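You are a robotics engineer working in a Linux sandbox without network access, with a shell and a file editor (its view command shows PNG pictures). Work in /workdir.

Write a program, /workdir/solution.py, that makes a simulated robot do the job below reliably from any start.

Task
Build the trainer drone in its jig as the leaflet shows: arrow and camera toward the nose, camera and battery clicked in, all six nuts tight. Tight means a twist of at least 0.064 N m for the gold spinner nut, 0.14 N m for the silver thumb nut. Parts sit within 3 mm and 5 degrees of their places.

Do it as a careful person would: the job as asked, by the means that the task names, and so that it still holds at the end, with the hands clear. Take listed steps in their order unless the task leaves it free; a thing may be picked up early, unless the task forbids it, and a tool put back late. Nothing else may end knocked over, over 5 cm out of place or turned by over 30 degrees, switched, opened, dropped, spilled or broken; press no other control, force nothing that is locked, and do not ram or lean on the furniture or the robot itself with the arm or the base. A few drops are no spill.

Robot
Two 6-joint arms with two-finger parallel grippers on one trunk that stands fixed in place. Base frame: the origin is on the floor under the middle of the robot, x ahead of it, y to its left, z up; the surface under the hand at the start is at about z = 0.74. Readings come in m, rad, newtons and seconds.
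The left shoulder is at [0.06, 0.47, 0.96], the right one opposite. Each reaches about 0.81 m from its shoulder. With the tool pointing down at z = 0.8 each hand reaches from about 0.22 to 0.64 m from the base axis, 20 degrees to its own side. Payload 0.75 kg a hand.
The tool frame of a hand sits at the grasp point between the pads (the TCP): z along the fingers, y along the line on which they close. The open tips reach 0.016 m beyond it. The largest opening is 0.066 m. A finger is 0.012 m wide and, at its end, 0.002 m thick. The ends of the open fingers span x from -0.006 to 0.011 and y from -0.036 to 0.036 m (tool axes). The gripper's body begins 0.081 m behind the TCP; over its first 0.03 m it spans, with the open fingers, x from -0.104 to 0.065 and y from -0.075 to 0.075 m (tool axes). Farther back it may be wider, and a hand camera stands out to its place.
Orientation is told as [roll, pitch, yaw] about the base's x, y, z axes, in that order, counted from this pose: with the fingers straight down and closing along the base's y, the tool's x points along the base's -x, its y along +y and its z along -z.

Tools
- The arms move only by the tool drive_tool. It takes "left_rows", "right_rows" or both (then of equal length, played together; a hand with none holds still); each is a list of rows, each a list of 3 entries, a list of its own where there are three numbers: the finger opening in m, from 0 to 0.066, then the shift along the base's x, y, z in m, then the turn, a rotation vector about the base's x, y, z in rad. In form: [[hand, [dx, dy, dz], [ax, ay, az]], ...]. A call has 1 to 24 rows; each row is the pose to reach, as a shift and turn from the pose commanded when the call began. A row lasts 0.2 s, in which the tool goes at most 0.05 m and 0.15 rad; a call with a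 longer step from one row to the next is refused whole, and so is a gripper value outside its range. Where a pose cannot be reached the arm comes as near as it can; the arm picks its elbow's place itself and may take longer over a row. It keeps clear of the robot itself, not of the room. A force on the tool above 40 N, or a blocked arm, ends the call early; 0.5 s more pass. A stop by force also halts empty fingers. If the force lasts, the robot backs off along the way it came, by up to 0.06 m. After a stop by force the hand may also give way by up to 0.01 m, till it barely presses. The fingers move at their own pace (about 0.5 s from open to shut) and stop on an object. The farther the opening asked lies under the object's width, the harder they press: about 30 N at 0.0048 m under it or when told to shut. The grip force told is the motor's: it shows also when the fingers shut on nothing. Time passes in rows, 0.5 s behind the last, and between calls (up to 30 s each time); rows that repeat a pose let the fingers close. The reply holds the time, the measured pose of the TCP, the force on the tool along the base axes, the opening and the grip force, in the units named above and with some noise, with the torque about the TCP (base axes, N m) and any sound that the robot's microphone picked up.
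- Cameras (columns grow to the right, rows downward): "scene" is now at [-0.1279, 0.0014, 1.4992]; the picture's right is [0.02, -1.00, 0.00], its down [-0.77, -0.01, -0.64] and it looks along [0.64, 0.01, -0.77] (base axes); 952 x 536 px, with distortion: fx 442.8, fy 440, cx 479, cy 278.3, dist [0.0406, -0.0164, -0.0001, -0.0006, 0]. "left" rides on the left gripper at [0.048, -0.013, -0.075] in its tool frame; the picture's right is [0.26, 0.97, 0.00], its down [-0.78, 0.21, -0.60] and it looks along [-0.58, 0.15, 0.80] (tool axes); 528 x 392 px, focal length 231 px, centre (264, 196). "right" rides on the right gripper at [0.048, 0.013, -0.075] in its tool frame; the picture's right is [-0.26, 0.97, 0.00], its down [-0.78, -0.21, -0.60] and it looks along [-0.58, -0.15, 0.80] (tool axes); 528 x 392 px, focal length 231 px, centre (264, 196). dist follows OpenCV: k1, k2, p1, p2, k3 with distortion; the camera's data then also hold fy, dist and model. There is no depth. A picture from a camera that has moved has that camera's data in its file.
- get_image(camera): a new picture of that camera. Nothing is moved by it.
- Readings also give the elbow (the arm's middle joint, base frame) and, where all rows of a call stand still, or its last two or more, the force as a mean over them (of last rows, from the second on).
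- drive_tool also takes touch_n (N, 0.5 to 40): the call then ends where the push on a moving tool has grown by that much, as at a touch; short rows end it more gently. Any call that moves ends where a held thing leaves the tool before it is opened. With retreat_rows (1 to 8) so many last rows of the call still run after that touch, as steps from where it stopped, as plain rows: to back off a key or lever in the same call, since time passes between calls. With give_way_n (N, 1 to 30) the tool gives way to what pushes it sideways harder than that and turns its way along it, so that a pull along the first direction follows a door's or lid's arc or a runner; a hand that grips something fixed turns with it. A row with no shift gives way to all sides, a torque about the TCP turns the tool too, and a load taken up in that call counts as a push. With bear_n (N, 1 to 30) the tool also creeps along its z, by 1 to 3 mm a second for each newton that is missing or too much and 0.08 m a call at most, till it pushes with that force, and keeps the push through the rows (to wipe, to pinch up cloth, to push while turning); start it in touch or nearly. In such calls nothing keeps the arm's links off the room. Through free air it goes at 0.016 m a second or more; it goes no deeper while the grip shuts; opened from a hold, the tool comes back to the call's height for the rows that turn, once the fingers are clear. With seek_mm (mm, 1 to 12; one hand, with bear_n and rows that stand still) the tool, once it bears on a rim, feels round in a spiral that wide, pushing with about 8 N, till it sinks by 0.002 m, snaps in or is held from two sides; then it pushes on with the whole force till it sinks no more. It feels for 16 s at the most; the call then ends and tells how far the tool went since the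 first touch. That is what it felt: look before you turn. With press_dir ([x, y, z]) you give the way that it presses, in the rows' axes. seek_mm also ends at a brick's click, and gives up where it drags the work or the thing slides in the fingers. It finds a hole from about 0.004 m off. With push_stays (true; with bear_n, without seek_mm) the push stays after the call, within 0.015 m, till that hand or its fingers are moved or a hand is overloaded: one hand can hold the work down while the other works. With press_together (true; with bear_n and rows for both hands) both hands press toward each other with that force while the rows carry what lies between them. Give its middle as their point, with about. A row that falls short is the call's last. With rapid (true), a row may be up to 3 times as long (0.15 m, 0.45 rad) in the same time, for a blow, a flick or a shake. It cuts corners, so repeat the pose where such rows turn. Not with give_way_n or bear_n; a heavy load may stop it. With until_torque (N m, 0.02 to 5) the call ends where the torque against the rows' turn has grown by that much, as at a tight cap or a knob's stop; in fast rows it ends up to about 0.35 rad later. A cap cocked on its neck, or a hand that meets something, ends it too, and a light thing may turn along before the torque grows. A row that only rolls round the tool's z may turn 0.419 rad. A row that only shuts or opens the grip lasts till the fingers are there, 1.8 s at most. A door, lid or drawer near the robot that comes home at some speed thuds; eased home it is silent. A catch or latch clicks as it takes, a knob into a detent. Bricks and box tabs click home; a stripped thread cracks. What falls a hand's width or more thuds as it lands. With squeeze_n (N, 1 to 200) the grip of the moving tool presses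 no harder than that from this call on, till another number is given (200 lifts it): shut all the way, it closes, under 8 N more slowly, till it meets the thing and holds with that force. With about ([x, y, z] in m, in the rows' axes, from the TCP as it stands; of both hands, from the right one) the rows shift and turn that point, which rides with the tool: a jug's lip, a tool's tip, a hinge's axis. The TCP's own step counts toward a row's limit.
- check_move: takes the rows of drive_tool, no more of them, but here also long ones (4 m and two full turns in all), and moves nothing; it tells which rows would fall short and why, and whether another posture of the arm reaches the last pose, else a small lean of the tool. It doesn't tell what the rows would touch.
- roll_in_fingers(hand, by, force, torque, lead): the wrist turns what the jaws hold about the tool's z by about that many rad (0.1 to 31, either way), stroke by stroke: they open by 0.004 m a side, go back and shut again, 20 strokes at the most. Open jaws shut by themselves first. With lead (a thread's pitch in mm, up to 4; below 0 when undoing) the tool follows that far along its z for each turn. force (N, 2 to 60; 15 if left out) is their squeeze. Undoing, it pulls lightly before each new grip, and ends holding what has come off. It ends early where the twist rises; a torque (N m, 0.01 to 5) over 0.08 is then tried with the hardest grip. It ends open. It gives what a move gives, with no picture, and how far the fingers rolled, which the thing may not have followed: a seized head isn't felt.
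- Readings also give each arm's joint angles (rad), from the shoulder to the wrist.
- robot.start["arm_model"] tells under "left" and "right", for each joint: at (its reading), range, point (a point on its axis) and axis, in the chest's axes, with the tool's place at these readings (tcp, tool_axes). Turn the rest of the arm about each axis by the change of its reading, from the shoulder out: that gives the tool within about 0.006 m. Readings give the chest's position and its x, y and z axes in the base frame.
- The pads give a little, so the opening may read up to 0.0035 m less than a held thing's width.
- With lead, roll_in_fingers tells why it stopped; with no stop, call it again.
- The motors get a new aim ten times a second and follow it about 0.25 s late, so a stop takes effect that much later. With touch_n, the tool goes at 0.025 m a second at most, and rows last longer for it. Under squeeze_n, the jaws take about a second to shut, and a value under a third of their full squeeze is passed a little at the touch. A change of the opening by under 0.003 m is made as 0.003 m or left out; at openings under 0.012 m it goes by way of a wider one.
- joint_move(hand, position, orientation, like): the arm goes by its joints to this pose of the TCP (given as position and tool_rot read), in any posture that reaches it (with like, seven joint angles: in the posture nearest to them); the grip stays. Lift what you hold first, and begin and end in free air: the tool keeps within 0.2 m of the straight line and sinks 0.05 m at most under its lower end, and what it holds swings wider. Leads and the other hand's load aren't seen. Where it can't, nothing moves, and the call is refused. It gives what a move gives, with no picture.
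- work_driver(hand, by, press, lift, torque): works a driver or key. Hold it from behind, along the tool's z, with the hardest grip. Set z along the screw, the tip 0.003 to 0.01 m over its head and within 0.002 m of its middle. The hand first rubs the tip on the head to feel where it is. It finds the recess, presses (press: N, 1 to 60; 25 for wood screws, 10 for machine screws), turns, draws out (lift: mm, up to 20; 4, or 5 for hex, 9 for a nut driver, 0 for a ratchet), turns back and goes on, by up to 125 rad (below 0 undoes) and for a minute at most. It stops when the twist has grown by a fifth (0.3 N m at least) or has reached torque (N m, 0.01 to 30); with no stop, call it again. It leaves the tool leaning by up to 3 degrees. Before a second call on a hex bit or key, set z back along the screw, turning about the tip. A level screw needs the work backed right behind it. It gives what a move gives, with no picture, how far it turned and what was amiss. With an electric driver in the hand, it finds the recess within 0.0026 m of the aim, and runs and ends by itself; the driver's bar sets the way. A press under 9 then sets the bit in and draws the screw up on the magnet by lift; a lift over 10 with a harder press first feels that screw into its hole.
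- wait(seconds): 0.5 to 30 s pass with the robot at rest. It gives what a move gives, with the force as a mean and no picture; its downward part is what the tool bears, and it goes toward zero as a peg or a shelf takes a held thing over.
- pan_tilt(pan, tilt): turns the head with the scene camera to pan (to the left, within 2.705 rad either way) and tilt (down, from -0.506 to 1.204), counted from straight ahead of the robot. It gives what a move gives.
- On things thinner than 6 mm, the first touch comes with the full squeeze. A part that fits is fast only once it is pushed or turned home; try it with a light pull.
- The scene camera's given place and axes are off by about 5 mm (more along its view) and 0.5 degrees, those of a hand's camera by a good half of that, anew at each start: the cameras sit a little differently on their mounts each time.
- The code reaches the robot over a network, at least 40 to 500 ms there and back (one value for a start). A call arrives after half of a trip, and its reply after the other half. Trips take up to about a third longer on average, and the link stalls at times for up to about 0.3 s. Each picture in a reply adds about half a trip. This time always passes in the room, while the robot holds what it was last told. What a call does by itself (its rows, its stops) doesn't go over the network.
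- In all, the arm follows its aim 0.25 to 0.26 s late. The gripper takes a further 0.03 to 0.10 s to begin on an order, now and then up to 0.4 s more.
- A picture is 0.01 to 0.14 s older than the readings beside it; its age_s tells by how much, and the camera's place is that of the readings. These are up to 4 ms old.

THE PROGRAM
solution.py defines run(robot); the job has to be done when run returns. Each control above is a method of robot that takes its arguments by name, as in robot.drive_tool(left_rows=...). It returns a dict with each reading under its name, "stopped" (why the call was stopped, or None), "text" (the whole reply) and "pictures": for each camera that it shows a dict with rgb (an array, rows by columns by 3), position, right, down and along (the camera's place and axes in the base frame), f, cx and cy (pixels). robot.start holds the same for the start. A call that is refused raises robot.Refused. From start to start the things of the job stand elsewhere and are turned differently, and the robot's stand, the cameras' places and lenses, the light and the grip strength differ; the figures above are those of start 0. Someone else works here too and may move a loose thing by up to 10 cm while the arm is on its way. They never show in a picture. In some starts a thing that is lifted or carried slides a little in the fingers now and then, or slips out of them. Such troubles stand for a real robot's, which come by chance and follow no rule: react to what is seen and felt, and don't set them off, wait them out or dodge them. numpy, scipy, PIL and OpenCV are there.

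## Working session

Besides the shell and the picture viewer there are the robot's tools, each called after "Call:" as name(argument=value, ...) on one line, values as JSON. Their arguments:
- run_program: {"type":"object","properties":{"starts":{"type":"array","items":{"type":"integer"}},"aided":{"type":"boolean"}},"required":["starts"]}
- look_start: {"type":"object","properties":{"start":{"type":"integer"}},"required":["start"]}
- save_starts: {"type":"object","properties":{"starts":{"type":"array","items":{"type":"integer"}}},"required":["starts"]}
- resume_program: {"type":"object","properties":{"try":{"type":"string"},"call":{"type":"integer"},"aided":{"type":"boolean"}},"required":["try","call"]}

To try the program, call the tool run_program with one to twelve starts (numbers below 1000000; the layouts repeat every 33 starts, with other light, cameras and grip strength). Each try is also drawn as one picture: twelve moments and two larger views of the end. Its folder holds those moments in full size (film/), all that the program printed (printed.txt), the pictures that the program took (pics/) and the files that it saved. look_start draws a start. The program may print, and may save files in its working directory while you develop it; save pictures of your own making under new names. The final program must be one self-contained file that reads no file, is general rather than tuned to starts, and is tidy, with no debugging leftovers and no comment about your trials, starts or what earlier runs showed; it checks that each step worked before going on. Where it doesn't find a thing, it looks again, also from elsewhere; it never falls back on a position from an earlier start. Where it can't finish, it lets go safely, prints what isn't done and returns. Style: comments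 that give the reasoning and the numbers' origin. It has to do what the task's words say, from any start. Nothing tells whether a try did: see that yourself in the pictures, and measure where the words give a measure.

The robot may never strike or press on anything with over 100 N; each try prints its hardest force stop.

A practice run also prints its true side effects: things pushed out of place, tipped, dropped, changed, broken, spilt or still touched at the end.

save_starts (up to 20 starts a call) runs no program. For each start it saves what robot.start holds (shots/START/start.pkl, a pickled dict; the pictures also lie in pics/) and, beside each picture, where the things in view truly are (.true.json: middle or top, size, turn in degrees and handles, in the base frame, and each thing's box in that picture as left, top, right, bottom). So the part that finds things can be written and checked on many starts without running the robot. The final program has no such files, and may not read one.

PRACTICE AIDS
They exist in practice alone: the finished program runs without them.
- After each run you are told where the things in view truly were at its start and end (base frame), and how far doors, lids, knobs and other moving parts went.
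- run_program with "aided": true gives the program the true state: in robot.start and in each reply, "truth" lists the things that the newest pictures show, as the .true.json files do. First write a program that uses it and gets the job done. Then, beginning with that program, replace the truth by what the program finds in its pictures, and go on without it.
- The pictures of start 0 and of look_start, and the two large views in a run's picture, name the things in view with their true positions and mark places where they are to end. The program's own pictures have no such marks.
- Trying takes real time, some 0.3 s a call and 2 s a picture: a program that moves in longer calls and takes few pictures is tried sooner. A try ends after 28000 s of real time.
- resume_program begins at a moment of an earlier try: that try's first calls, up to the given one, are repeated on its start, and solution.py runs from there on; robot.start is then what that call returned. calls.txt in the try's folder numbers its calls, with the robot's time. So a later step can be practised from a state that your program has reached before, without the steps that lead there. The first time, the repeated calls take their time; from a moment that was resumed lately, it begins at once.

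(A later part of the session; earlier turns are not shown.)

```bash
cd /workdir; cat dev/geo.py dev/shape.py dev/paints.py dev/view.py
```

```text
import copy
import math

import cv2
import numpy as np
from scipy.spatial.transform import Rotation

MM = 0.001
UP = np.array([0.0, 0.0, 1.0])


def rot_x(a):
    c, s = math.cos(a), math.sin(a)
    return np.array([[1.0, 0, 0], [0, c, -s], [0, s, c]])


def rot_y(a):
    c, s = math.cos(a), math.sin(a)
    return np.array([[c, 0, s], [0, 1.0, 0], [-s, 0, c]])


def rot_z(a):
    c, s = math.cos(a), math.sin(a)
    return np.array([[c, -s, 0], [s, c, 0], [0, 0, 1.0]])


def rot(vector):
    return cv2.Rodrigues(np.array(vector, float))[0]


def turn_of(R):
    return Rotation.from_matrix(R[:3, :3]).as_rotvec()


def pose(R=None, p=(0, 0, 0)):
    T = np.eye(4)
    if R is not None:
        T[:3, :3] = R
    T[:3, 3] = p
    return T


def inv(T):
    return pose(T[:3, :3].T, -T[:3, :3].T @ T[:3, 3])


def apply(T, points):
    return np.asarray(points) @ T[:3, :3].T + T[:3, 3]


def shifted(T, d):
    return pose(T[:3, :3], T[:3, 3] + d)


def turned(T, R, centre):
    """T turned by R about a point, both given in T's parent frame."""
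    return pose(R @ T[:3, :3], R @ (T[:3, 3] - centre) + centre)


def yaw_of(T):
    return math.atan2(T[1, 0] - T[0, 1], T[0, 0] + T[1, 1])


def tilt_of(T):
    return math.acos(min(1.0, max(-1.0, T[2, 2])))


def wrap(a, period=2 * math.pi):
    return (a + period / 2) % period - period / 2


def norm(v):
    return np.linalg.norm(v, axis=-1)


def unit(v):
    return v / np.maximum(norm(v), 1e-12)[..., None]
from geo import *
#--
SIDES = 20


def loft(low, high, paint, smooth=False):
    """A convex solid between two anticlockwise rings of corners, given in mm."""
    return np.array(low, float) * MM, np.array(high, float) * MM, paint, smooth


def prism(outline, z0, z1, paint):
    return loft([(x, y, z0) for x, y in outline], [(x, y, z1) for x, y in outline], paint)


def box(x0, x1, y0, y1, z0, z1, paint):
    x0, x1, y0, y1 = min(x0, x1), max(x0, x1), min(y0, y1), max(y0, y1)
    return prism([(x0, y0), (x1, y0), (x1, y1), (x0, y1)], z0, z1, paint)


def rod(x, y, z0, z1, r, paint, top=None, sides=SIDES):
    """A cylinder or, with another radius at the top, a cone. Its flats straddle the true circle."""
    a = np.arange(sides) * 2 * math.pi / sides
    k = 2 / (1 + math.cos(math.pi / sides))
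    low, high = ([(x + k * q * math.cos(t), y + k * q * math.sin(t), z) for t in a]
                 for q, z in ((r, z0), (top or r, z1)))
    return loft(low, high, paint, True)


def wall(inner, outer, half, z0, z1, bevel, paint, mid=0.0):
    """A locating wall across +x whose inner top edge is bevelled into a lead-in."""
    s = math.copysign(1, outer - inner)
    section = [(inner, z0), (outer, z0), (outer, z1), (inner + s * bevel, z1), (inner, z1 - bevel)][::int(s)]
    return loft([(x, mid + half, z) for x, z in section], [(x, mid - half, z) for x, z in section], paint)


def moved(solids, T):
    return [(apply(T, low), apply(T, high), paint, smooth) for low, high, paint, smooth in solids]


def spun(solids, degrees):
    return moved(solids, pose(rot_z(math.radians(degrees))))


class Shape:
    """Convex solids, laid out in flat arrays for ray casting and for listing their edges."""

    def __init__(self, solids):
        self.solids = solids
        self.paint = np.array([s[2] for s in solids])
        self.normals = np.zeros((len(solids), SIDES + 2, 3))
        self.offsets = np.ones((len(solids), SIDES + 2))
        edges, balls = [], []
        for i, (low, high, _, smooth) in enumerate(solids):
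            n = len(low)
            low2, high2 = np.roll(low, -1, 0), np.roll(high, -1, 0)
            side = unit(np.cross(high2 - low, high - low2))
            below, above = -unit(np.cross(low, low2).sum(0)), unit(np.cross(high, high2).sum(0))
            self.normals[i, :n + 2] = np.vstack([side, below, above])
            corners = np.vstack([low, high])
            self.offsets[i, :n + 2] = (corners @ self.normals[i, :n + 2].T).max(0)
            middle = (corners.min(0) + corners.max(0)) / 2
            balls.append([*middle, norm(corners - middle).max()])
            for a, b, other, sharp in ((low, low2, below, 1), (high, high2, above, 1),
                                       (low, high, np.roll(side, 1, 0), not smooth)):
                edges.append(np.hstack([a, b, side, np.broadcast_to(other, (n, 3)), np.tile([sharp, i], (n, 1))]))
        edges, self.balls = np.vstack(edges), np.array(balls)
        self.a, self.b, self.n1, self.n2 = (edges[:, k:k + 3] for k in (0, 3, 6, 9))
        self.sharp, self.owner = edges[:, 12] > 0, edges[:, 13].astype(int)
        self.low, self.high = self.a.min(0), np.maximum(self.a, self.b).max(0)
        self.middle = (self.low + self.high) / 2
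        self.radius = norm(self.high - self.middle)

    def cast(self, origin, rays):
        """How far each unit ray gets before it meets a solid, and which solid that is (-1: none)."""
        to = self.balls[:, :3] - origin
        ray, solid = np.nonzero((to ** 2).sum(1) - (rays @ to.T) ** 2 < self.balls[:, 3] ** 2)
        slope = np.einsum('pkj,pj->pk', self.normals[solid], rays[ray])
        slope[slope == 0] = 1e-12
        t = (self.offsets - self.normals @ origin)[solid] / slope
        enter, leave = np.where(slope < 0, t, 0).max(1), np.where(slope > 0, t, np.inf).min(1)
        order = np.flatnonzero(enter < leave)
        order = order[np.argsort(-enter[order])]
        far, which = np.full(len(rays), np.inf), np.full(len(rays), -1)
        far[ray[order]], which[ray[order]] = enter[order], solid[order]
        return far, which

    def distance(self, points):
        """The distance of each point from the nearest solid, a little short near corners."""
        return (np.einsum('skj,pj->psk', self.normals, points) - self.offsets).max(2).min(1)
from geo import *
#--
# Each paint: its colour where the bare table is (1, 1, 1), and the range of brightness that shade and gloss give it.
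PAINTS = []


def paint(r, g, b, darkest, brightest):
    PAINTS.append((r, g, b, darkest, brightest))
    return len(PAINTS) - 1


UNKNOWN = paint(1.00, 1.00, 1.00, 0.00, 9.00)
BEIGE = paint(1.12, 1.07, 0.97, 0.45, 1.35)
GREY = paint(1.06, 1.04, 1.02, 0.45, 1.35)
ORANGE = paint(1.25, 0.55, 0.28, 0.35, 0.95)
RED = paint(1.08, 0.26, 0.28, 0.22, 0.80)
SLATE = paint(0.40, 0.40, 0.42, 0.20, 0.70)
CARBON = paint(0.42, 0.41, 0.41, 0.15, 0.62)
CLAMP = paint(0.62, 0.61, 0.61, 0.25, 1.00)
STEEL = paint(1.00, 0.98, 0.95, 0.10, 1.70)
BLACK = paint(0.15, 0.15, 0.15, 0.00, 0.35)
YELLOW = paint(1.05, 0.72, 0.16, 0.30, 1.00)
GOLD = paint(0.85, 0.58, 0.15, 0.20, 1.20)
WOOD = paint(0.75, 0.55, 0.26, 0.25, 0.70)
TEAL = paint(0.22, 0.50, 0.52, 0.15, 0.65)
GREEN = paint(0.18, 0.32, 0.24, 0.10, 0.60)
BLUE = paint(0.28, 0.48, 1.10, 0.30, 0.85)
WHITE = paint(1.35, 1.33, 1.26, 0.90, 1.70)
CREAM = paint(1.20, 1.15, 0.98, 0.70, 1.50)
SILVER = paint(0.95, 0.95, 0.98, 0.40, 1.60)
FINGER = paint(0.25, 0.25, 0.25, 0.00, 0.45)
PAINTS = np.array(PAINTS)


def tone(colour):
    """Brightness, and two colour differences that hardly change with it."""
    r, g, b = colour[..., 0], colour[..., 1], colour[..., 2]
    light = (r + g + b) / 3
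    return light, (r - b) / (light + 0.1), (g - (r + b) / 2) / (light + 0.1)


LIGHT, WARM, LEAF = tone(PAINTS[:, :3])
SCATTER = 0.08 + 0.3 * np.hypot(WARM, LEAF)
SCATTER[UNKNOWN] = 99.0
# An edge between two faces of one paint is faint; on the curved parts it is only a seam of the model.
CONTRAST = 1 - 0.7 * np.eye(len(PAINTS))
CONTRAST[(BLUE, WHITE, GOLD, FINGER), (BLUE, WHITE, GOLD, FINGER)] = 0


def likeness(colour, paints):
    """From 1 where a colour could be that paint to 0 where it could not."""
    light, warm, leaf = tone(colour)
    beyond = np.maximum(0, np.maximum(PAINTS[paints, 3] - light, light - PAINTS[paints, 4]))
    return np.exp(-0.5 * (((warm - WARM[paints]) ** 2 + (leaf - LEAF[paints]) ** 2) / SCATTER[paints] ** 2
                          + (beyond / 0.12) ** 2))


def suits(colour, paints):
    return 0.2 + 0.8 * likeness(colour, paints)
from shape import *
from paints import *
#--


class View:
    """A picture as from a pinhole camera at pose T, with colours relative to the bare table's."""

    def __init__(self, picture, white, T=None):
        rgb = picture['rgb']
        self.f, self.centre = picture['f'], np.array([picture['cx'], picture['cy']]) - 0.5
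        if 'dist' in picture:
            K = np.array([[self.f, 0, self.centre[0]], [0, picture['fy'], self.centre[1]], [0, 0, 1]])
            pinhole = K.copy()
            pinhole[1, 1] = self.f
            maps = cv2.initUndistortRectifyMap(K, np.array(picture['dist'], float), None, pinhole,
                                               rgb.shape[1::-1], cv2.CV_32FC1)
            rgb = cv2.remap(rgb, *maps, cv2.INTER_CUBIC, borderMode=cv2.BORDER_REPLICATE)
        self.image = (rgb / white).astype(np.float32)
        self.size = np.array(rgb.shape[1::-1])
        self.T = camera_pose(picture) if T is None else T
        self.covered = np.zeros(rgb.shape[:2], np.uint8)

    @property
    def eye(self):
        return self.T[:3, 3]

    def pixels(self, points):
        c = (points - self.eye) @ self.T[:3, :3]
        return c[..., :2] / np.maximum(c[..., 2:], 1e-4) * self.f + self.centre

    def rays(self, uv):
        xy = (np.asarray(uv, float) - self.centre) / self.f
        return unit(np.concatenate([xy, np.ones_like(xy[..., :1])], -1)) @ self.T[:3, :3].T

    def at_height(self, uv, z):
        d = self.rays(uv)
        return self.eye + d * (z - self.eye[2]) / np.minimum(d[..., 2:], -1e-3)

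    def shows(self, uv, margin=2):
        inside = np.all((uv >= margin) & (uv <= self.size - 1 - margin), -1)
        u, v = np.moveaxis(np.clip(np.rint(uv), 0, self.size - 1).astype(int), -1, 0)
        return inside & (self.covered[v, u] == 0)

    def colours(self, uv):
        """The colours at a table of image points (rows, columns, 2)."""
        return cv2.remap(self.image, uv.astype(np.float32), None, cv2.INTER_LINEAR, borderMode=cv2.BORDER_REPLICATE)

    def cast(self, bodies, uv):
        """For each pixel: the distance, the body and its solid (-1: none), and the paint seen there."""
        rays = self.rays(uv)
        far = np.full(len(rays), np.inf)
        body, solid, paint = (np.full(len(rays), v) for v in (-1, -1, UNKNOWN))
        for i, (shape, T) in enumerate(bodies):
            to = apply(T, shape.middle) - self.eye
            near = np.flatnonzero(to @ to - (rays @ to) ** 2 < shape.radius ** 2)
            if len(near):
                t, which = shape.cast(apply(inv(T), self.eye), rays[near] @ T[:3, :3])
                hit = t < far[near]
                near, which = near[hit], which[hit]
                far[near], body[near], solid[near], paint[near] = t[hit], i, which, shape.paint[which]
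        return far, body, solid, paint


def camera_pose(picture):
    axes = np.array([picture[k] for k in ('right', 'down', 'along')], float).T
    u, _, vt = np.linalg.svd(axes)
    return pose(u @ vt, picture['position'])


class Outline:
    """Points along the edges of a shape that a view should show, and the image edges found across them."""

    def __init__(self, view, shape, T, others, most):
        eye = apply(inv(T), view.eye)
        front1, front2 = (((eye - shape.a) * n).sum(1) > 0 for n in (shape.n1, shape.n2))
        edge = np.flatnonzero((front1 != front2) | (front1 & shape.sharp))
        a, b = (view.pixels(apply(T, p[edge])) for p in (shape.a, shape.b))
        length = np.minimum(norm(b - a), 600.0) * np.all((np.maximum(a, b) > 0) & (np.minimum(a, b) < view.size), 1)
        ends = np.cumsum(length)
        step = max(1.5, ends[-1] / (3 * most))
        at = np.arange(step / 2, ends[-1], step)
        k = np.searchsorted(ends, at)
        edge, share = edge[k], 1 - (ends[k] - at) / length[k]
        points = shape.a[edge] + (shape.b - shape.a)[edge] * share[:, None]
        across = unit((b - a)[k] @ [[0, -1], [1, 0]])
        uv = view.pixels(apply(T, points))
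        keep = np.flatnonzero(view.shows(uv))
        sides = np.vstack([uv[keep] + s * across[keep] for s in (-0.3, 0.3)])
        _, body, solid, paint = (x.reshape(2, -1) for x in view.cast([(shape, T)] + others, sides))
        own = (body == 0) & (solid == shape.owner[edge[keep]])
        keep, paint = keep[own.any(0)], paint[:, own.any(0)]
        self.view, self.paints, self.step = view, paint, step
        self.edge, self.share = edge[keep], share[keep]
        self.points, self.uv, self.across = points[keep], uv[keep], across[keep]
        self.weight = CONTRAST[paint[0], paint[1]]

    def search(self, reach):
        """Keeps, for each point, the few image edges within reach whose two sides suit its paints best."""
        offsets = np.arange(-2 * reach - 4, 2 * reach + 5) / 2
        line = self.uv[:, None] + offsets[:, None] * self.across[:, None]
        along = (self.across @ [[0, -1], [1, 0]])[:, None]
        profile = sum(self.view.colours(line + s * along) for s in (-1, 0, 1)) / 3
        slope = norm(profile[:, 5:-1] + profile[:, 4:-2] - profile[:, 2:-4] - profile[:, 1:-5]) / 2
        before, here, after = slope[:, :-2], slope[:, 1:-1], slope[:, 2:]
        peak = (here > before) & (here >= after) & self.view.shows(line[:, 4:-4], 1)
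        where = offsets[4:-4] + 0.25 * (after - before) / np.maximum(2 * here - before - after, 1e-6)
        behind, ahead = profile[:, 1:-7], profile[:, 7:-1]
        strength = (here / (0.15 + (behind + ahead).mean(2) / 2)) ** 2
        worth = peak * strength / (strength + 0.15 ** 2)
        worth *= suits(behind, self.paints[0][:, None]) * suits(ahead, self.paints[1][:, None])
        best = np.argsort(-worth, 1)[:, :4]
        self.worth, self.found = np.take_along_axis(worth, best, 1), np.take_along_axis(where, best, 1)
        self.found[self.worth == 0] = 0

    def pull(self, points, spread):
        """The mean gap from each projected point to the image edges near it, and the trust in it (0 to 1)."""
        gaps = self.found - ((self.view.pixels(points) - self.uv) * self.across).sum(1)[:, None]
        w = self.worth * np.exp(-0.5 * (gaps / spread) ** 2)
        total = w.sum(1)
        return (w * gaps).sum(1) / (total + 1e-9), total / (total + 0.15)

    def jacobian(self, points, centre):
        """How far the points move across their edges (px) for a shift and a turn about a centre."""
        c = (points - self.view.eye) @ self.view.T[:3, :3]
        g = np.column_stack([self.across, -(self.across * c[:, :2]).sum(1) / c[:, 2]]) * self.view.f / c[:, 2:]
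        g = g @ self.view.T[:3, :3].T
        return np.hstack([g, np.cross(points - centre, g)])


def fit(views, shape, T, others, sd, reaches=(6, 3, 2), most=300, prior=None):
    """Moves a shape from pose T onto the image edges.

    sd (shifts, then turns, in the world's axes) is how far it is expected to lie from the prior pose.
    Returns the pose, the share of its outline that was found, and that outline's length in px.
    """
    prior = T if prior is None else prior
    stiffness = np.diag(1 / np.square(sd))
    match = length = 0.0
    for reach in reaches:
        outlines = [o for o in (Outline(v, shape, T, others, most) for v in views) if len(o.uv) > 5]
        if not outlines:
            return T, 0.0, 0.0
        for o in outlines:
            o.search(reach)
        for spread in np.geomspace(0.6 * reach, max(0.6, 0.2 * reach), 5):
            centre = apply(T, shape.middle)
            away = np.r_[centre - apply(prior, shape.middle), turn_of(T[:3, :3] @ prior[:3, :3].T)]
            H, g, match, length = stiffness.copy(), -stiffness @ away, 0.0, 0.0
            for o in outlines:
                points = apply(T, o.points)
                gap, trust = o.pull(points, spread)
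                J = o.jacobian(points, centre)
                # Neighbouring points share their errors: some 6 px of edge count as one measurement.
                w = trust * o.weight * min(1.0, o.step / 6) / (0.7 * spread) ** 2
                H += J.T @ (J * w[:, None])
                g += J.T @ (gap * w)
                match += trust @ o.weight * o.step
                length += o.weight.sum() * o.step
            d = np.linalg.solve(H, g)
            T = shifted(turned(T, rot(d[3:]), centre), d[:3])
    return T, match / max(length, 1e-6), length
```

```bash
cd /workdir; cat dev/parts.py dev/arm.py dev/find.py
```

```text
from view import *
#--
# The kit as measured in the cameras' pictures, in mm. Each part's z runs up from its underside as it sits in the
# drone, and x runs to the tail (for a motor arm: out to the motor).
TABLE = 0.74
STUD_X, MOTOR_X, SOCKET_X = 52.0, 123.5, -74.5
DECK, PLATE, BAR, TUBE, MOTOR, HUB = 24.0, 2.5, 5.0, 31.0, 25.0, 7.0
STUD_TOP, SHAFT_TOP = 54.0, 41.0


def hole(x, y, z0, z1, r, paint=BLACK):
    """A bore, drawn as a plug that just shows at both ends."""
    return rod(x, y, z0 - 0.02, z1 + 0.02, r, paint, sides=12)


def fence(x, y, long_x, long_y, thick, z0, z1, bevel, paint):
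    """Four walls round a pocket of half sizes x and y."""
    half = [wall(x, x + thick, long_x, z0, z1, bevel, paint)] + spun([wall(y, y + thick, long_y, z0, z1, bevel, paint)], 90)
    return half + spun(half, 180)


def jig_solids():
    def tab(inner, half, mid, degrees):
        return spun([wall(inner, inner + 3.8, half, DECK, DECK + 6, 2, ORANGE, mid)], degrees)

    solids = [box(-112, 112, -112, 112, 0, 8, BEIGE), box(-92.4, 68.3, -32.4, 32.4, 8, DECK, GREY)]
    solids += tab(64.6, 14, 0, 0) + tab(88.2, 14, 0, 180)
    for s in (-1, 1):
        solids += [rod(-83.1, s * 83.1, 8, DECK + PLATE, 12.5, RED), rod(83.1, s * 83.1, 8, DECK + PLATE, 12.5, SLATE)]
        solids += tab(28.45, 7.8, s * 67.7, s * 90) + tab(28.45, 7.8, -s * 52.9, s * 90)
    return solids


def bottom_solids():
    solids = [box(-88, 64, -28, 28, 0, PLATE, CARBON)]
    solids += [rod(x, 0, PLATE, STUD_TOP, 2.4, STEEL, sides=12) for x in (-STUD_X, STUD_X)]
    for degrees in (45, 135, 225, 315):
        solids += spun([rod(r, 0, PLATE, 7.0, 2.0, STEEL, sides=8) for r in (17.1, 31.1)], degrees)
    return solids + moved(fence(9.4, 11.5, 8.9, 8.4, 2.8, PLATE, 8.0, 1.0, YELLOW), pose(None, (SOCKET_X * MM, 0, 0)))


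def arm_solids(sleeve, ring):
    m = MOTOR_X
    return [box(10.6, m - 8, -6.9, 6.9, 0, BAR, CARBON), hole(17.1, 0, 0, BAR, 2.2), hole(31.1, 0, 0, BAR, 2.2),
            box(52.2, 97.0, -6.95, 6.95, BAR, 11.4, sleeve), rod(m, 0, 0, BAR, 15.1, CARBON),
            rod(m, 0, BAR, 7.5, 15.2, ring), rod(m, 0, 7.5, 23, 13.5, BLACK), rod(m, 0, 23, MOTOR, 13.6, ring),
            rod(m, 0, MOTOR, MOTOR + 0.02, 11.4, UNKNOWN), rod(m, 0, MOTOR, SHAFT_TOP, 2.4, STEEL, sides=12)]


def clamp_solids():
    solids = [box(-61, 61, -24, 24, 0, 2, CLAMP)]
    for s in (-1, 1):
        solids += [rod(s * STUD_X, 0, 2, TUBE, 5.7, RED), hole(s * STUD_X, 0, 0, TUBE, 2.8)]
        solids += [rod(s * 15.25, y, 2, 11.5, 1.2, STEEL, sides=6) for y in (-15.25, 15.25)]
    return solids


def camera_solids():
    lens = moved([rod(0, 0, 8.7, 17.8, 6.7, BLACK)], pose(rot_y(-math.pi / 2), (0, 0, 16.4 * MM)))
    screws = moved([hole(0, 0, -10.6, 10.6, 1.7, UNKNOWN)], pose(rot_x(math.pi / 2), (0, 0, 16.4 * MM)))
    return [box(-8.7, 8.7, -10.6, 10.6, 0, 26.7, YELLOW)] + lens + screws


def board_solids():
    solids = [box(-18.55, 18.55, -18.55, 18.55, 2.9, 14.4, GREEN), box(-8.4, 8.4, -8.4, 8.4, 14.4, 15.7, BLACK),
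              box(12.3, 18.6, -4, 4, 14.4, 16.2, WHITE), box(0.4, 7.6, -2.35, 2.35, 15.7, 15.75, WHITE),
              prism([(-8.6, 0), (0.4, -6.3), (0.4, 6.3)], 15.7, 15.75, WHITE)]
    for s in (-1, 1):
        solids.append(box(-6, 6, s * 12, s * 18, 14.4, 16.4, CREAM))
        for y in (-15.25, 15.25):
            solids += [rod(s * 15.25, y, 0, 16.3, 3.7, BLUE, sides=12), hole(s * 15.25, y, 0, 16.3, 1.5)]
    return solids


def tray_solids():
    return ([box(-63, 63, -22, 22, 0, PLATE, CARBON), box(-4.2, 4.2, -6.1, 6.1, PLATE, PLATE + 0.3, YELLOW)]
            + [hole(x, 0, 0, PLATE, 3.0, UNKNOWN) for x in (-STUD_X, STUD_X)]
            + fence(36.5, 18, 14.4, 20, 3.1, PLATE, 10, 1.1, TEAL))


def battery_solids():
    return [box(-35.3, 35.3, -17, 17, 0, 31.3, GREY), box(-27.8, 27.8, -12.7, 12.7, 31, 32, ORANGE),
            box(-30, 30, -17.5, 17.5, 9.6, 24.7, ORANGE)]


def thumb_solids():
    return [rod(0, 0, 0, 3, 6, SILVER), rod(0, 0, 3, 13, 9.8, SILVER), hole(0, 0, 0, 13, 2.5)]


def spinner_solids():
    profile = [(0, 6.9), (10, 6.9), (13.4, 5.9), (18.4, 3.0), (19.8, 0.8)]
    return ([rod(0, 0, z0, z1, r0, GOLD, r1, 16) for (z0, r0), (z1, r1) in zip(profile, profile[1:])]
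            + [hole(0, 0, 0, 1, 2.5)])


def propeller_solids(paint, hand):
    # Sections of a blade: its radius, then y and z of the low edge and of the high edge.
    sections = [(6, -4.2, 1.9, 4.5, 6.1), (14, -5.9, 1.3, 7.9, 6.6), (24, -8.1, 1.4, 11.3, 6.7),
                (34, -8.0, 2.1, 11.4, 6.7), (46, -7.1, 3.1, 8.8, 6.0), (56, -5.8, 4.0, 4.9, 5.6), (63.5, -2.0, 4.8, -1.3, 4.8)]
    blade = []
    for (x0, a0, za0, b0, zb0), (x1, a1, za1, b1, zb1) in zip(sections, sections[1:]):
        ring = np.array([(x0, a0, za0), (x1, a1, za1), (x1, b1, zb1), (x0, b0, zb0)])[::hand] * (1, hand, 1)
        blade.append(loft(ring - (0, 0, 0.3), ring + (0, 0, 0.3), paint))
    return [rod(0, 0, 0, HUB, 6.3, paint), hole(0, 0, 0, HUB, 2.55, UNKNOWN)] + blade + spun(blade, 120) + spun(blade, 240)


UPRIGHT = [np.eye(3)]
ON_SIDE = [rot_x(math.pi / 2), rot_x(-math.pi / 2)]
ON_END = [rot_y(math.pi / 2), rot_y(-math.pi / 2)]
UPTURNED = [rot_x(math.pi)]


class Kind:
    """A sort of part.

    key: the paint by which it is spotted. fold: how often it repeats round its z (0: it is round).
    rests: how it usually lies; falls: how else it may lie after a fall. slants: it may lean on other things.
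    """

    def __init__(self, name, solids, key, fold=1, rests=UPRIGHT, falls=(), slants=False):
        self.name, self.shape, self.key, self.fold, self.slants = name, Shape(solids), key, fold, slants
        self.rests, self.falls = list(rests), list(falls)

    def resting(self, R, xy=(0, 0)):
        """Its pose when it lies on the table, turned by R, with its middle over xy."""
        corners = np.vstack([self.shape.a, self.shape.b]) @ R.T
        return pose(R, (*(xy - (R @ self.shape.middle)[:2]), TABLE - corners[:, 2].min()))


JIG = Kind('jig', jig_solids(), RED)
BOTTOM = Kind('bottom plate', bottom_solids(), YELLOW, falls=ON_SIDE, slants=True)
RED_ARM = Kind('red motor arm', arm_solids(RED, RED), BLACK, falls=ON_SIDE)
GREY_ARM = Kind('grey motor arm', arm_solids(SLATE, SILVER), BLACK, falls=ON_SIDE)
CLAMP_PLATE = Kind('clamp plate', clamp_solids(), RED, 2, falls=ON_SIDE, slants=True)
CAMERA = Kind('camera', camera_solids(), YELLOW, rests=ON_SIDE + UPRIGHT, falls=ON_END + UPTURNED)
BOARD = Kind('autopilot board', board_solids(), BLUE, falls=ON_SIDE + ON_END + UPTURNED)
TRAY = Kind('battery plate', tray_solids(), TEAL, 2, falls=UPTURNED, slants=True)
THUMB_NUT = Kind('thumb nut', thumb_solids(), SILVER, 0, falls=ON_SIDE[:1])
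BATTERY = Kind('battery', battery_solids(), ORANGE, 2, falls=ON_SIDE[:1] + UPTURNED)
BLUE_PROP = Kind('blue propeller', propeller_solids(BLUE, 1), BLUE, 3, slants=True)
WHITE_PROP = Kind('white propeller', propeller_solids(WHITE, -1), WHITE, 3, slants=True)
SPINNER = Kind('spinner nut', spinner_solids(), GOLD, 0, rests=ON_SIDE[:1] + UPRIGHT)
KIT = {BOTTOM: 1, RED_ARM: 2, GREY_ARM: 2, CLAMP_PLATE: 1, CAMERA: 1, BOARD: 1, TRAY: 1, BATTERY: 1,
       BLUE_PROP: 2, WHITE_PROP: 2, SPINNER: 4, THUMB_NUT: 2}
from parts import *
#--
# Both arms, from robot.start["arm_model"]: waist, shoulder, elbow, forearm roll, wrist pitch, wrist roll.
SHOULDER = {'left': np.array([0.0598, 0.47, 0.96]), 'right': np.array([0.0598, -0.47, 0.96])}
MIRROR = {'left': -1, 'right': 1}
UPPER_ARM, CRANK, FOREARM, WRIST = math.hypot(0.3, 0.06), math.atan2(0.06, 0.3), 0.3, 0.2
# The joints' ranges, less a margin for their offsets and slack. The elbow and the wrist also keep a bend, as
# near a straight joint a small step of the tool is a large one for the arm.
LOWEST = np.array([-1.2, -0.9, 0.62, -2.0, 0.25, -2.95])
HIGHEST = np.array([1.9, 1.17, 2.6, 2.0, 2.1, 2.95])
DOWN = np.diag([-1.0, 1.0, -1.0])
WIDEST = 0.066


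def forward(side, q):
    s = MIRROR[side]
    upper = rot_z(s * q[0]) @ rot_y(q[1])
    fore = upper @ rot_y(q[2])
    R = fore @ rot_z(s * q[3]) @ rot_y(q[4]) @ rot_z(s * q[5])
    return pose(R, SHOULDER[side] + upper @ (0.06, 0, 0.3) + fore[:, 2] * FOREARM + R[:, 2] * WRIST)


def inverse(side, T):
    """The joint angles for one tool pose or a stack of them. Out of reach, the elbow comes out straight."""
    s, R = MIRROR[side], T[..., :3, :3]
    w = T[..., :3, 3] - R[..., 2] * WRIST - SHOULDER[side]
    d = np.clip(norm(w), 0.05, UPPER_ARM + FOREARM - 1e-9)
    waist = np.arctan2(w[..., 1], w[..., 0])
    shoulder = (np.arctan2(norm(w[..., :2]), w[..., 2]) - CRANK
                - np.arccos((UPPER_ARM ** 2 + d ** 2 - FOREARM ** 2) / (2 * UPPER_ARM * d)))
    elbow = CRANK + np.arccos((d ** 2 - UPPER_ARM ** 2 - FOREARM ** 2) / (2 * UPPER_ARM * FOREARM))
    ca, sa, cb, sb = (f(a)[..., None] for a in (waist, shoulder + elbow) for f in (np.cos, np.sin))
    out, y = ca * R[..., 0, :] + sa * R[..., 1, :], ca * R[..., 1, :] - sa * R[..., 0, :]
    x, z = cb * out - sb * R[..., 2, :], sb * out + cb * R[..., 2, :]
    return np.stack([s * waist, shoulder, elbow, s * np.arctan2(y[..., 2], x[..., 2]),
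                     np.arccos(np.clip(z[..., 2], -1, 1)), s * np.arctan2(z[..., 1], -z[..., 0])], -1)


def tool_turn(heading, lean):
    """The tool leaning from straight down toward a heading, with its camera on the low side."""
    return rot_z(heading) @ rot_y(-lean) @ DOWN


# A finger in sections along the tool's z: z, then its x and its y (from the inner face of the tip), in mm.
FINGER_SECTIONS = np.array([(16, -1.75, 8.19, 0, 1.17), (-28, -18.1, 16.8, 4.53, 20.6), (-42, -23.3, 19.8, 6.0, 25.5),
                            (-62, -31, 22, 8.0, 27.5), (-82, -22, 21, 9.0, 28)])


def finger_solids(width):
    rings = [[(x0, y0, z), (x1, y0, z), (x1, y1, z), (x0, y1, z)] for z, x0, x1, y0, y1 in FINGER_SECTIONS]
    one = [loft(low, high, FINGER) for high, low in zip(rings, rings[1:])]
    one += moved([rod(0, 0, 7, 26, 9.5, FINGER, sides=12)], pose(rot_x(-math.pi / 2), (17.5 * MM, 0, -52 * MM)))
    one = moved(one, pose(None, (0, width / 2, 0)))
    return one + [(low[::-1] * (1, -1, 1), high[::-1] * (1, -1, 1), paint, smooth) for low, high, paint, smooth in one]
from arm import *
#--
BINS = 8


class Pattern:
    """The edges of a resting part as seen from above, round the spot that its key paint marks."""

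    def __init__(self, kind, R):
        T = kind.resting(R)
        above = View({'rgb': np.zeros((2, 2, 3)), 'f': 3000.0, 'cx': 400.5, 'cy': 400.5}, 1, pose(DOWN, (0, 0, 2.5)))
        above.size, above.covered = np.array([800, 800]), np.zeros((800, 800), np.uint8)
        o = Outline(above, kind.shape, T, [], 400)
        vivid = np.where(o.paints == UNKNOWN, -1, SCATTER[o.paints] + 0.2 * abs(LIGHT[o.paints] - 1))
        paints = np.where(vivid[0] > vivid[1], *o.paints)
        # Edges are drawn by their weight, and every paint gets a share however little of it there is.
        share = np.cumsum(o.weight * (o.weight > 0.5) * (paints != UNKNOWN) / np.sqrt(np.bincount(paints)[paints]))
        k = np.searchsorted(share, (np.arange(64) + 0.5) / 64 * share[-1])
        points, keyed = apply(T, o.points[k]), paints[k] == kind.key
        # Of several patches of the key paint, the one nearest its first edge is taken.
        first = points[np.argmax(keyed)]
        self.anchor = points[keyed & (norm(points - first) < 0.045)].mean(0)
        self.spot = points[keyed & (norm(points - first) < 0.045)] - self.anchor
        self.points, self.paints = points - self.anchor, paints[k]
        self.along = unit((kind.shape.b - kind.shape.a)[o.edge[k]]) @ R.T
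        self.T, self.radius = shifted(T, -self.anchor), norm(self.points[:, :2]).max()
        upright = R[2, 2] > 0.9
        self.period = 2 * math.pi / (kind.fold or 1e6) if upright else 2 * math.pi


PATTERNS = {}


class Finder:
    """Tries a part at all places and turns in one view, with edges and paints smeared so that a near miss scores."""

    def __init__(self, view):
        self.view, self.cache = view, {}
        image = cv2.GaussianBlur(view.image, (0, 0), 0.7)
        gx, gy = (cv2.Sobel(image, -1, *d, scale=0.125) for d in ((1, 0), (0, 1)))
        xx, xy, yy = (gx * gx).sum(2), (gx * gy).sum(2), (gy * gy).sum(2)
        strength = (xx + yy) / (0.15 + image.mean(2)) ** 2
        strength = strength / (strength + 0.05 ** 2) * (view.covered == 0)
        angle = np.arctan2(2 * xy, xx - yy)
        self.edges = np.stack([strength * np.maximum(0, np.cos(angle - 2 * math.pi * k / BINS)) ** 2
                               for k in range(BINS)]).astype(np.float32)

    def smeared(self, paint, reach):
        if (paint, reach) not in self.cache:
            disc = cv2.getStructuringElement(cv2.MORPH_ELLIPSE, (2 * reach + 1,) * 2)
            if paint is None:
                layers = np.stack([cv2.blur(cv2.dilate(e, disc), (3, 3)) for e in self.edges])
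            else:
                layers = cv2.dilate(likeness(self.view.image, paint).astype(np.float32) * (self.view.covered == 0), disc)
            self.cache[paint, reach] = layers.astype(np.float16)
        return self.cache[paint, reach]

    def lookup(self, points):
        uv = self.view.pixels(points)
        u, v = np.moveaxis(np.clip(np.rint(uv), 0, self.view.size - 1).astype(int), -1, 0)
        return u, v, self.view.shows(uv, 0)

    def score(self, pattern, places, turns, reach):
        """The score of each place (rows) at each turn (columns); edges out of sight count for a little."""
        points = np.einsum('tij,pj->tpi', turns, pattern.points)
        u, v, shown = self.lookup(places[:, None, None] + points)
        middle = places.mean(0) + points
        d = self.view.pixels(middle + MM * np.einsum('tij,pj->tpi', turns, pattern.along)) - self.view.pixels(middle)
        bins = np.rint(np.arctan2(d[..., 0], -d[..., 1]) * BINS / math.pi).astype(int) % BINS
        value = self.smeared(None, reach)[bins, v, u].astype(np.float32)
        for paint in np.unique(pattern.paints):
            k = pattern.paints == paint
            value[..., k] *= 0.15 + 0.85 * self.smeared(paint, reach)[v[..., k], u[..., k]].astype(np.float32)
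        return np.where(shown, value, 0.25).mean(2)

    def guesses(self, kind, R, centre, span, count, lift=0.0):
        """The likeliest distinct poses of a kind that rests as R, with its key paint within span of a centre."""
        name = kind, R.round(3).tobytes()
        if name not in PATTERNS:
            PATTERNS[name] = Pattern(kind, R)
        pattern = PATTERNS[name]
        pixel = norm(self.view.eye - (*centre, TABLE)) / self.view.f
        step = max(1.5 * pixel, 0.035 * pattern.radius, 1.5 * MM)
        reach = int(np.clip(round(step / pixel), 1, 5))
        x, y = (np.arange(c - s, c + s, step) for c, s in zip(centre, np.broadcast_to(span, 2)))
        places = np.stack([*np.meshgrid(x, y), np.full((len(y), len(x)), pattern.anchor[2] + lift)], -1).reshape(-1, 3)
        places = places[self.lookup(places)[2]]
        # Only the places that have edges of the key paint round them are worth turning the part on.
        a, r = np.arange(12) * math.pi / 6, np.resize(np.quantile(norm(pattern.spot[:, :2]), (0.3, 0.7)), 12)
        u, v, _ = self.lookup(places[:, None] + np.column_stack([r * np.cos(a), r * np.sin(a), 0 * a]))
        edge = self.smeared(None, reach).max(0)
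        promise = (self.smeared(kind.key, reach + 1)[v, u].astype(np.float32) * edge[v, u]).mean(1)
        yaws = np.arange(0, pattern.period, 1.6 * step / pattern.radius)
        turns = np.array([rot_z(yaw) for yaw in yaws])
        order = np.argsort(-promise)[:20000 // len(yaws)]
        places = places[order[promise[order] > 0.12]]
        if not len(places):
            return []
        # Edge directions are worked out once for each patch of the table.
        patch = np.unique(np.rint(places[:, :2] / 0.06), axis=0, return_inverse=True)[1].ravel()
        scores = np.zeros((len(places), len(yaws)))
        for k in range(patch.max() + 1):
            scores[patch == k] = self.score(pattern, places[patch == k], turns, reach)
        found = []
        while len(found) < count and scores.max() > 0.3:
            i, j = np.unravel_index(scores.argmax(), scores.shape)
            found.append((scores[i, j], pose(turns[j], places[i]) @ pattern.T))
            scores[np.ix_(norm(places - places[i]) < max(0.012, 0.3 * pattern.radius),
                          abs(wrap(yaws - yaws[j], pattern.period)) < 0.5)] = 0
        return found
```

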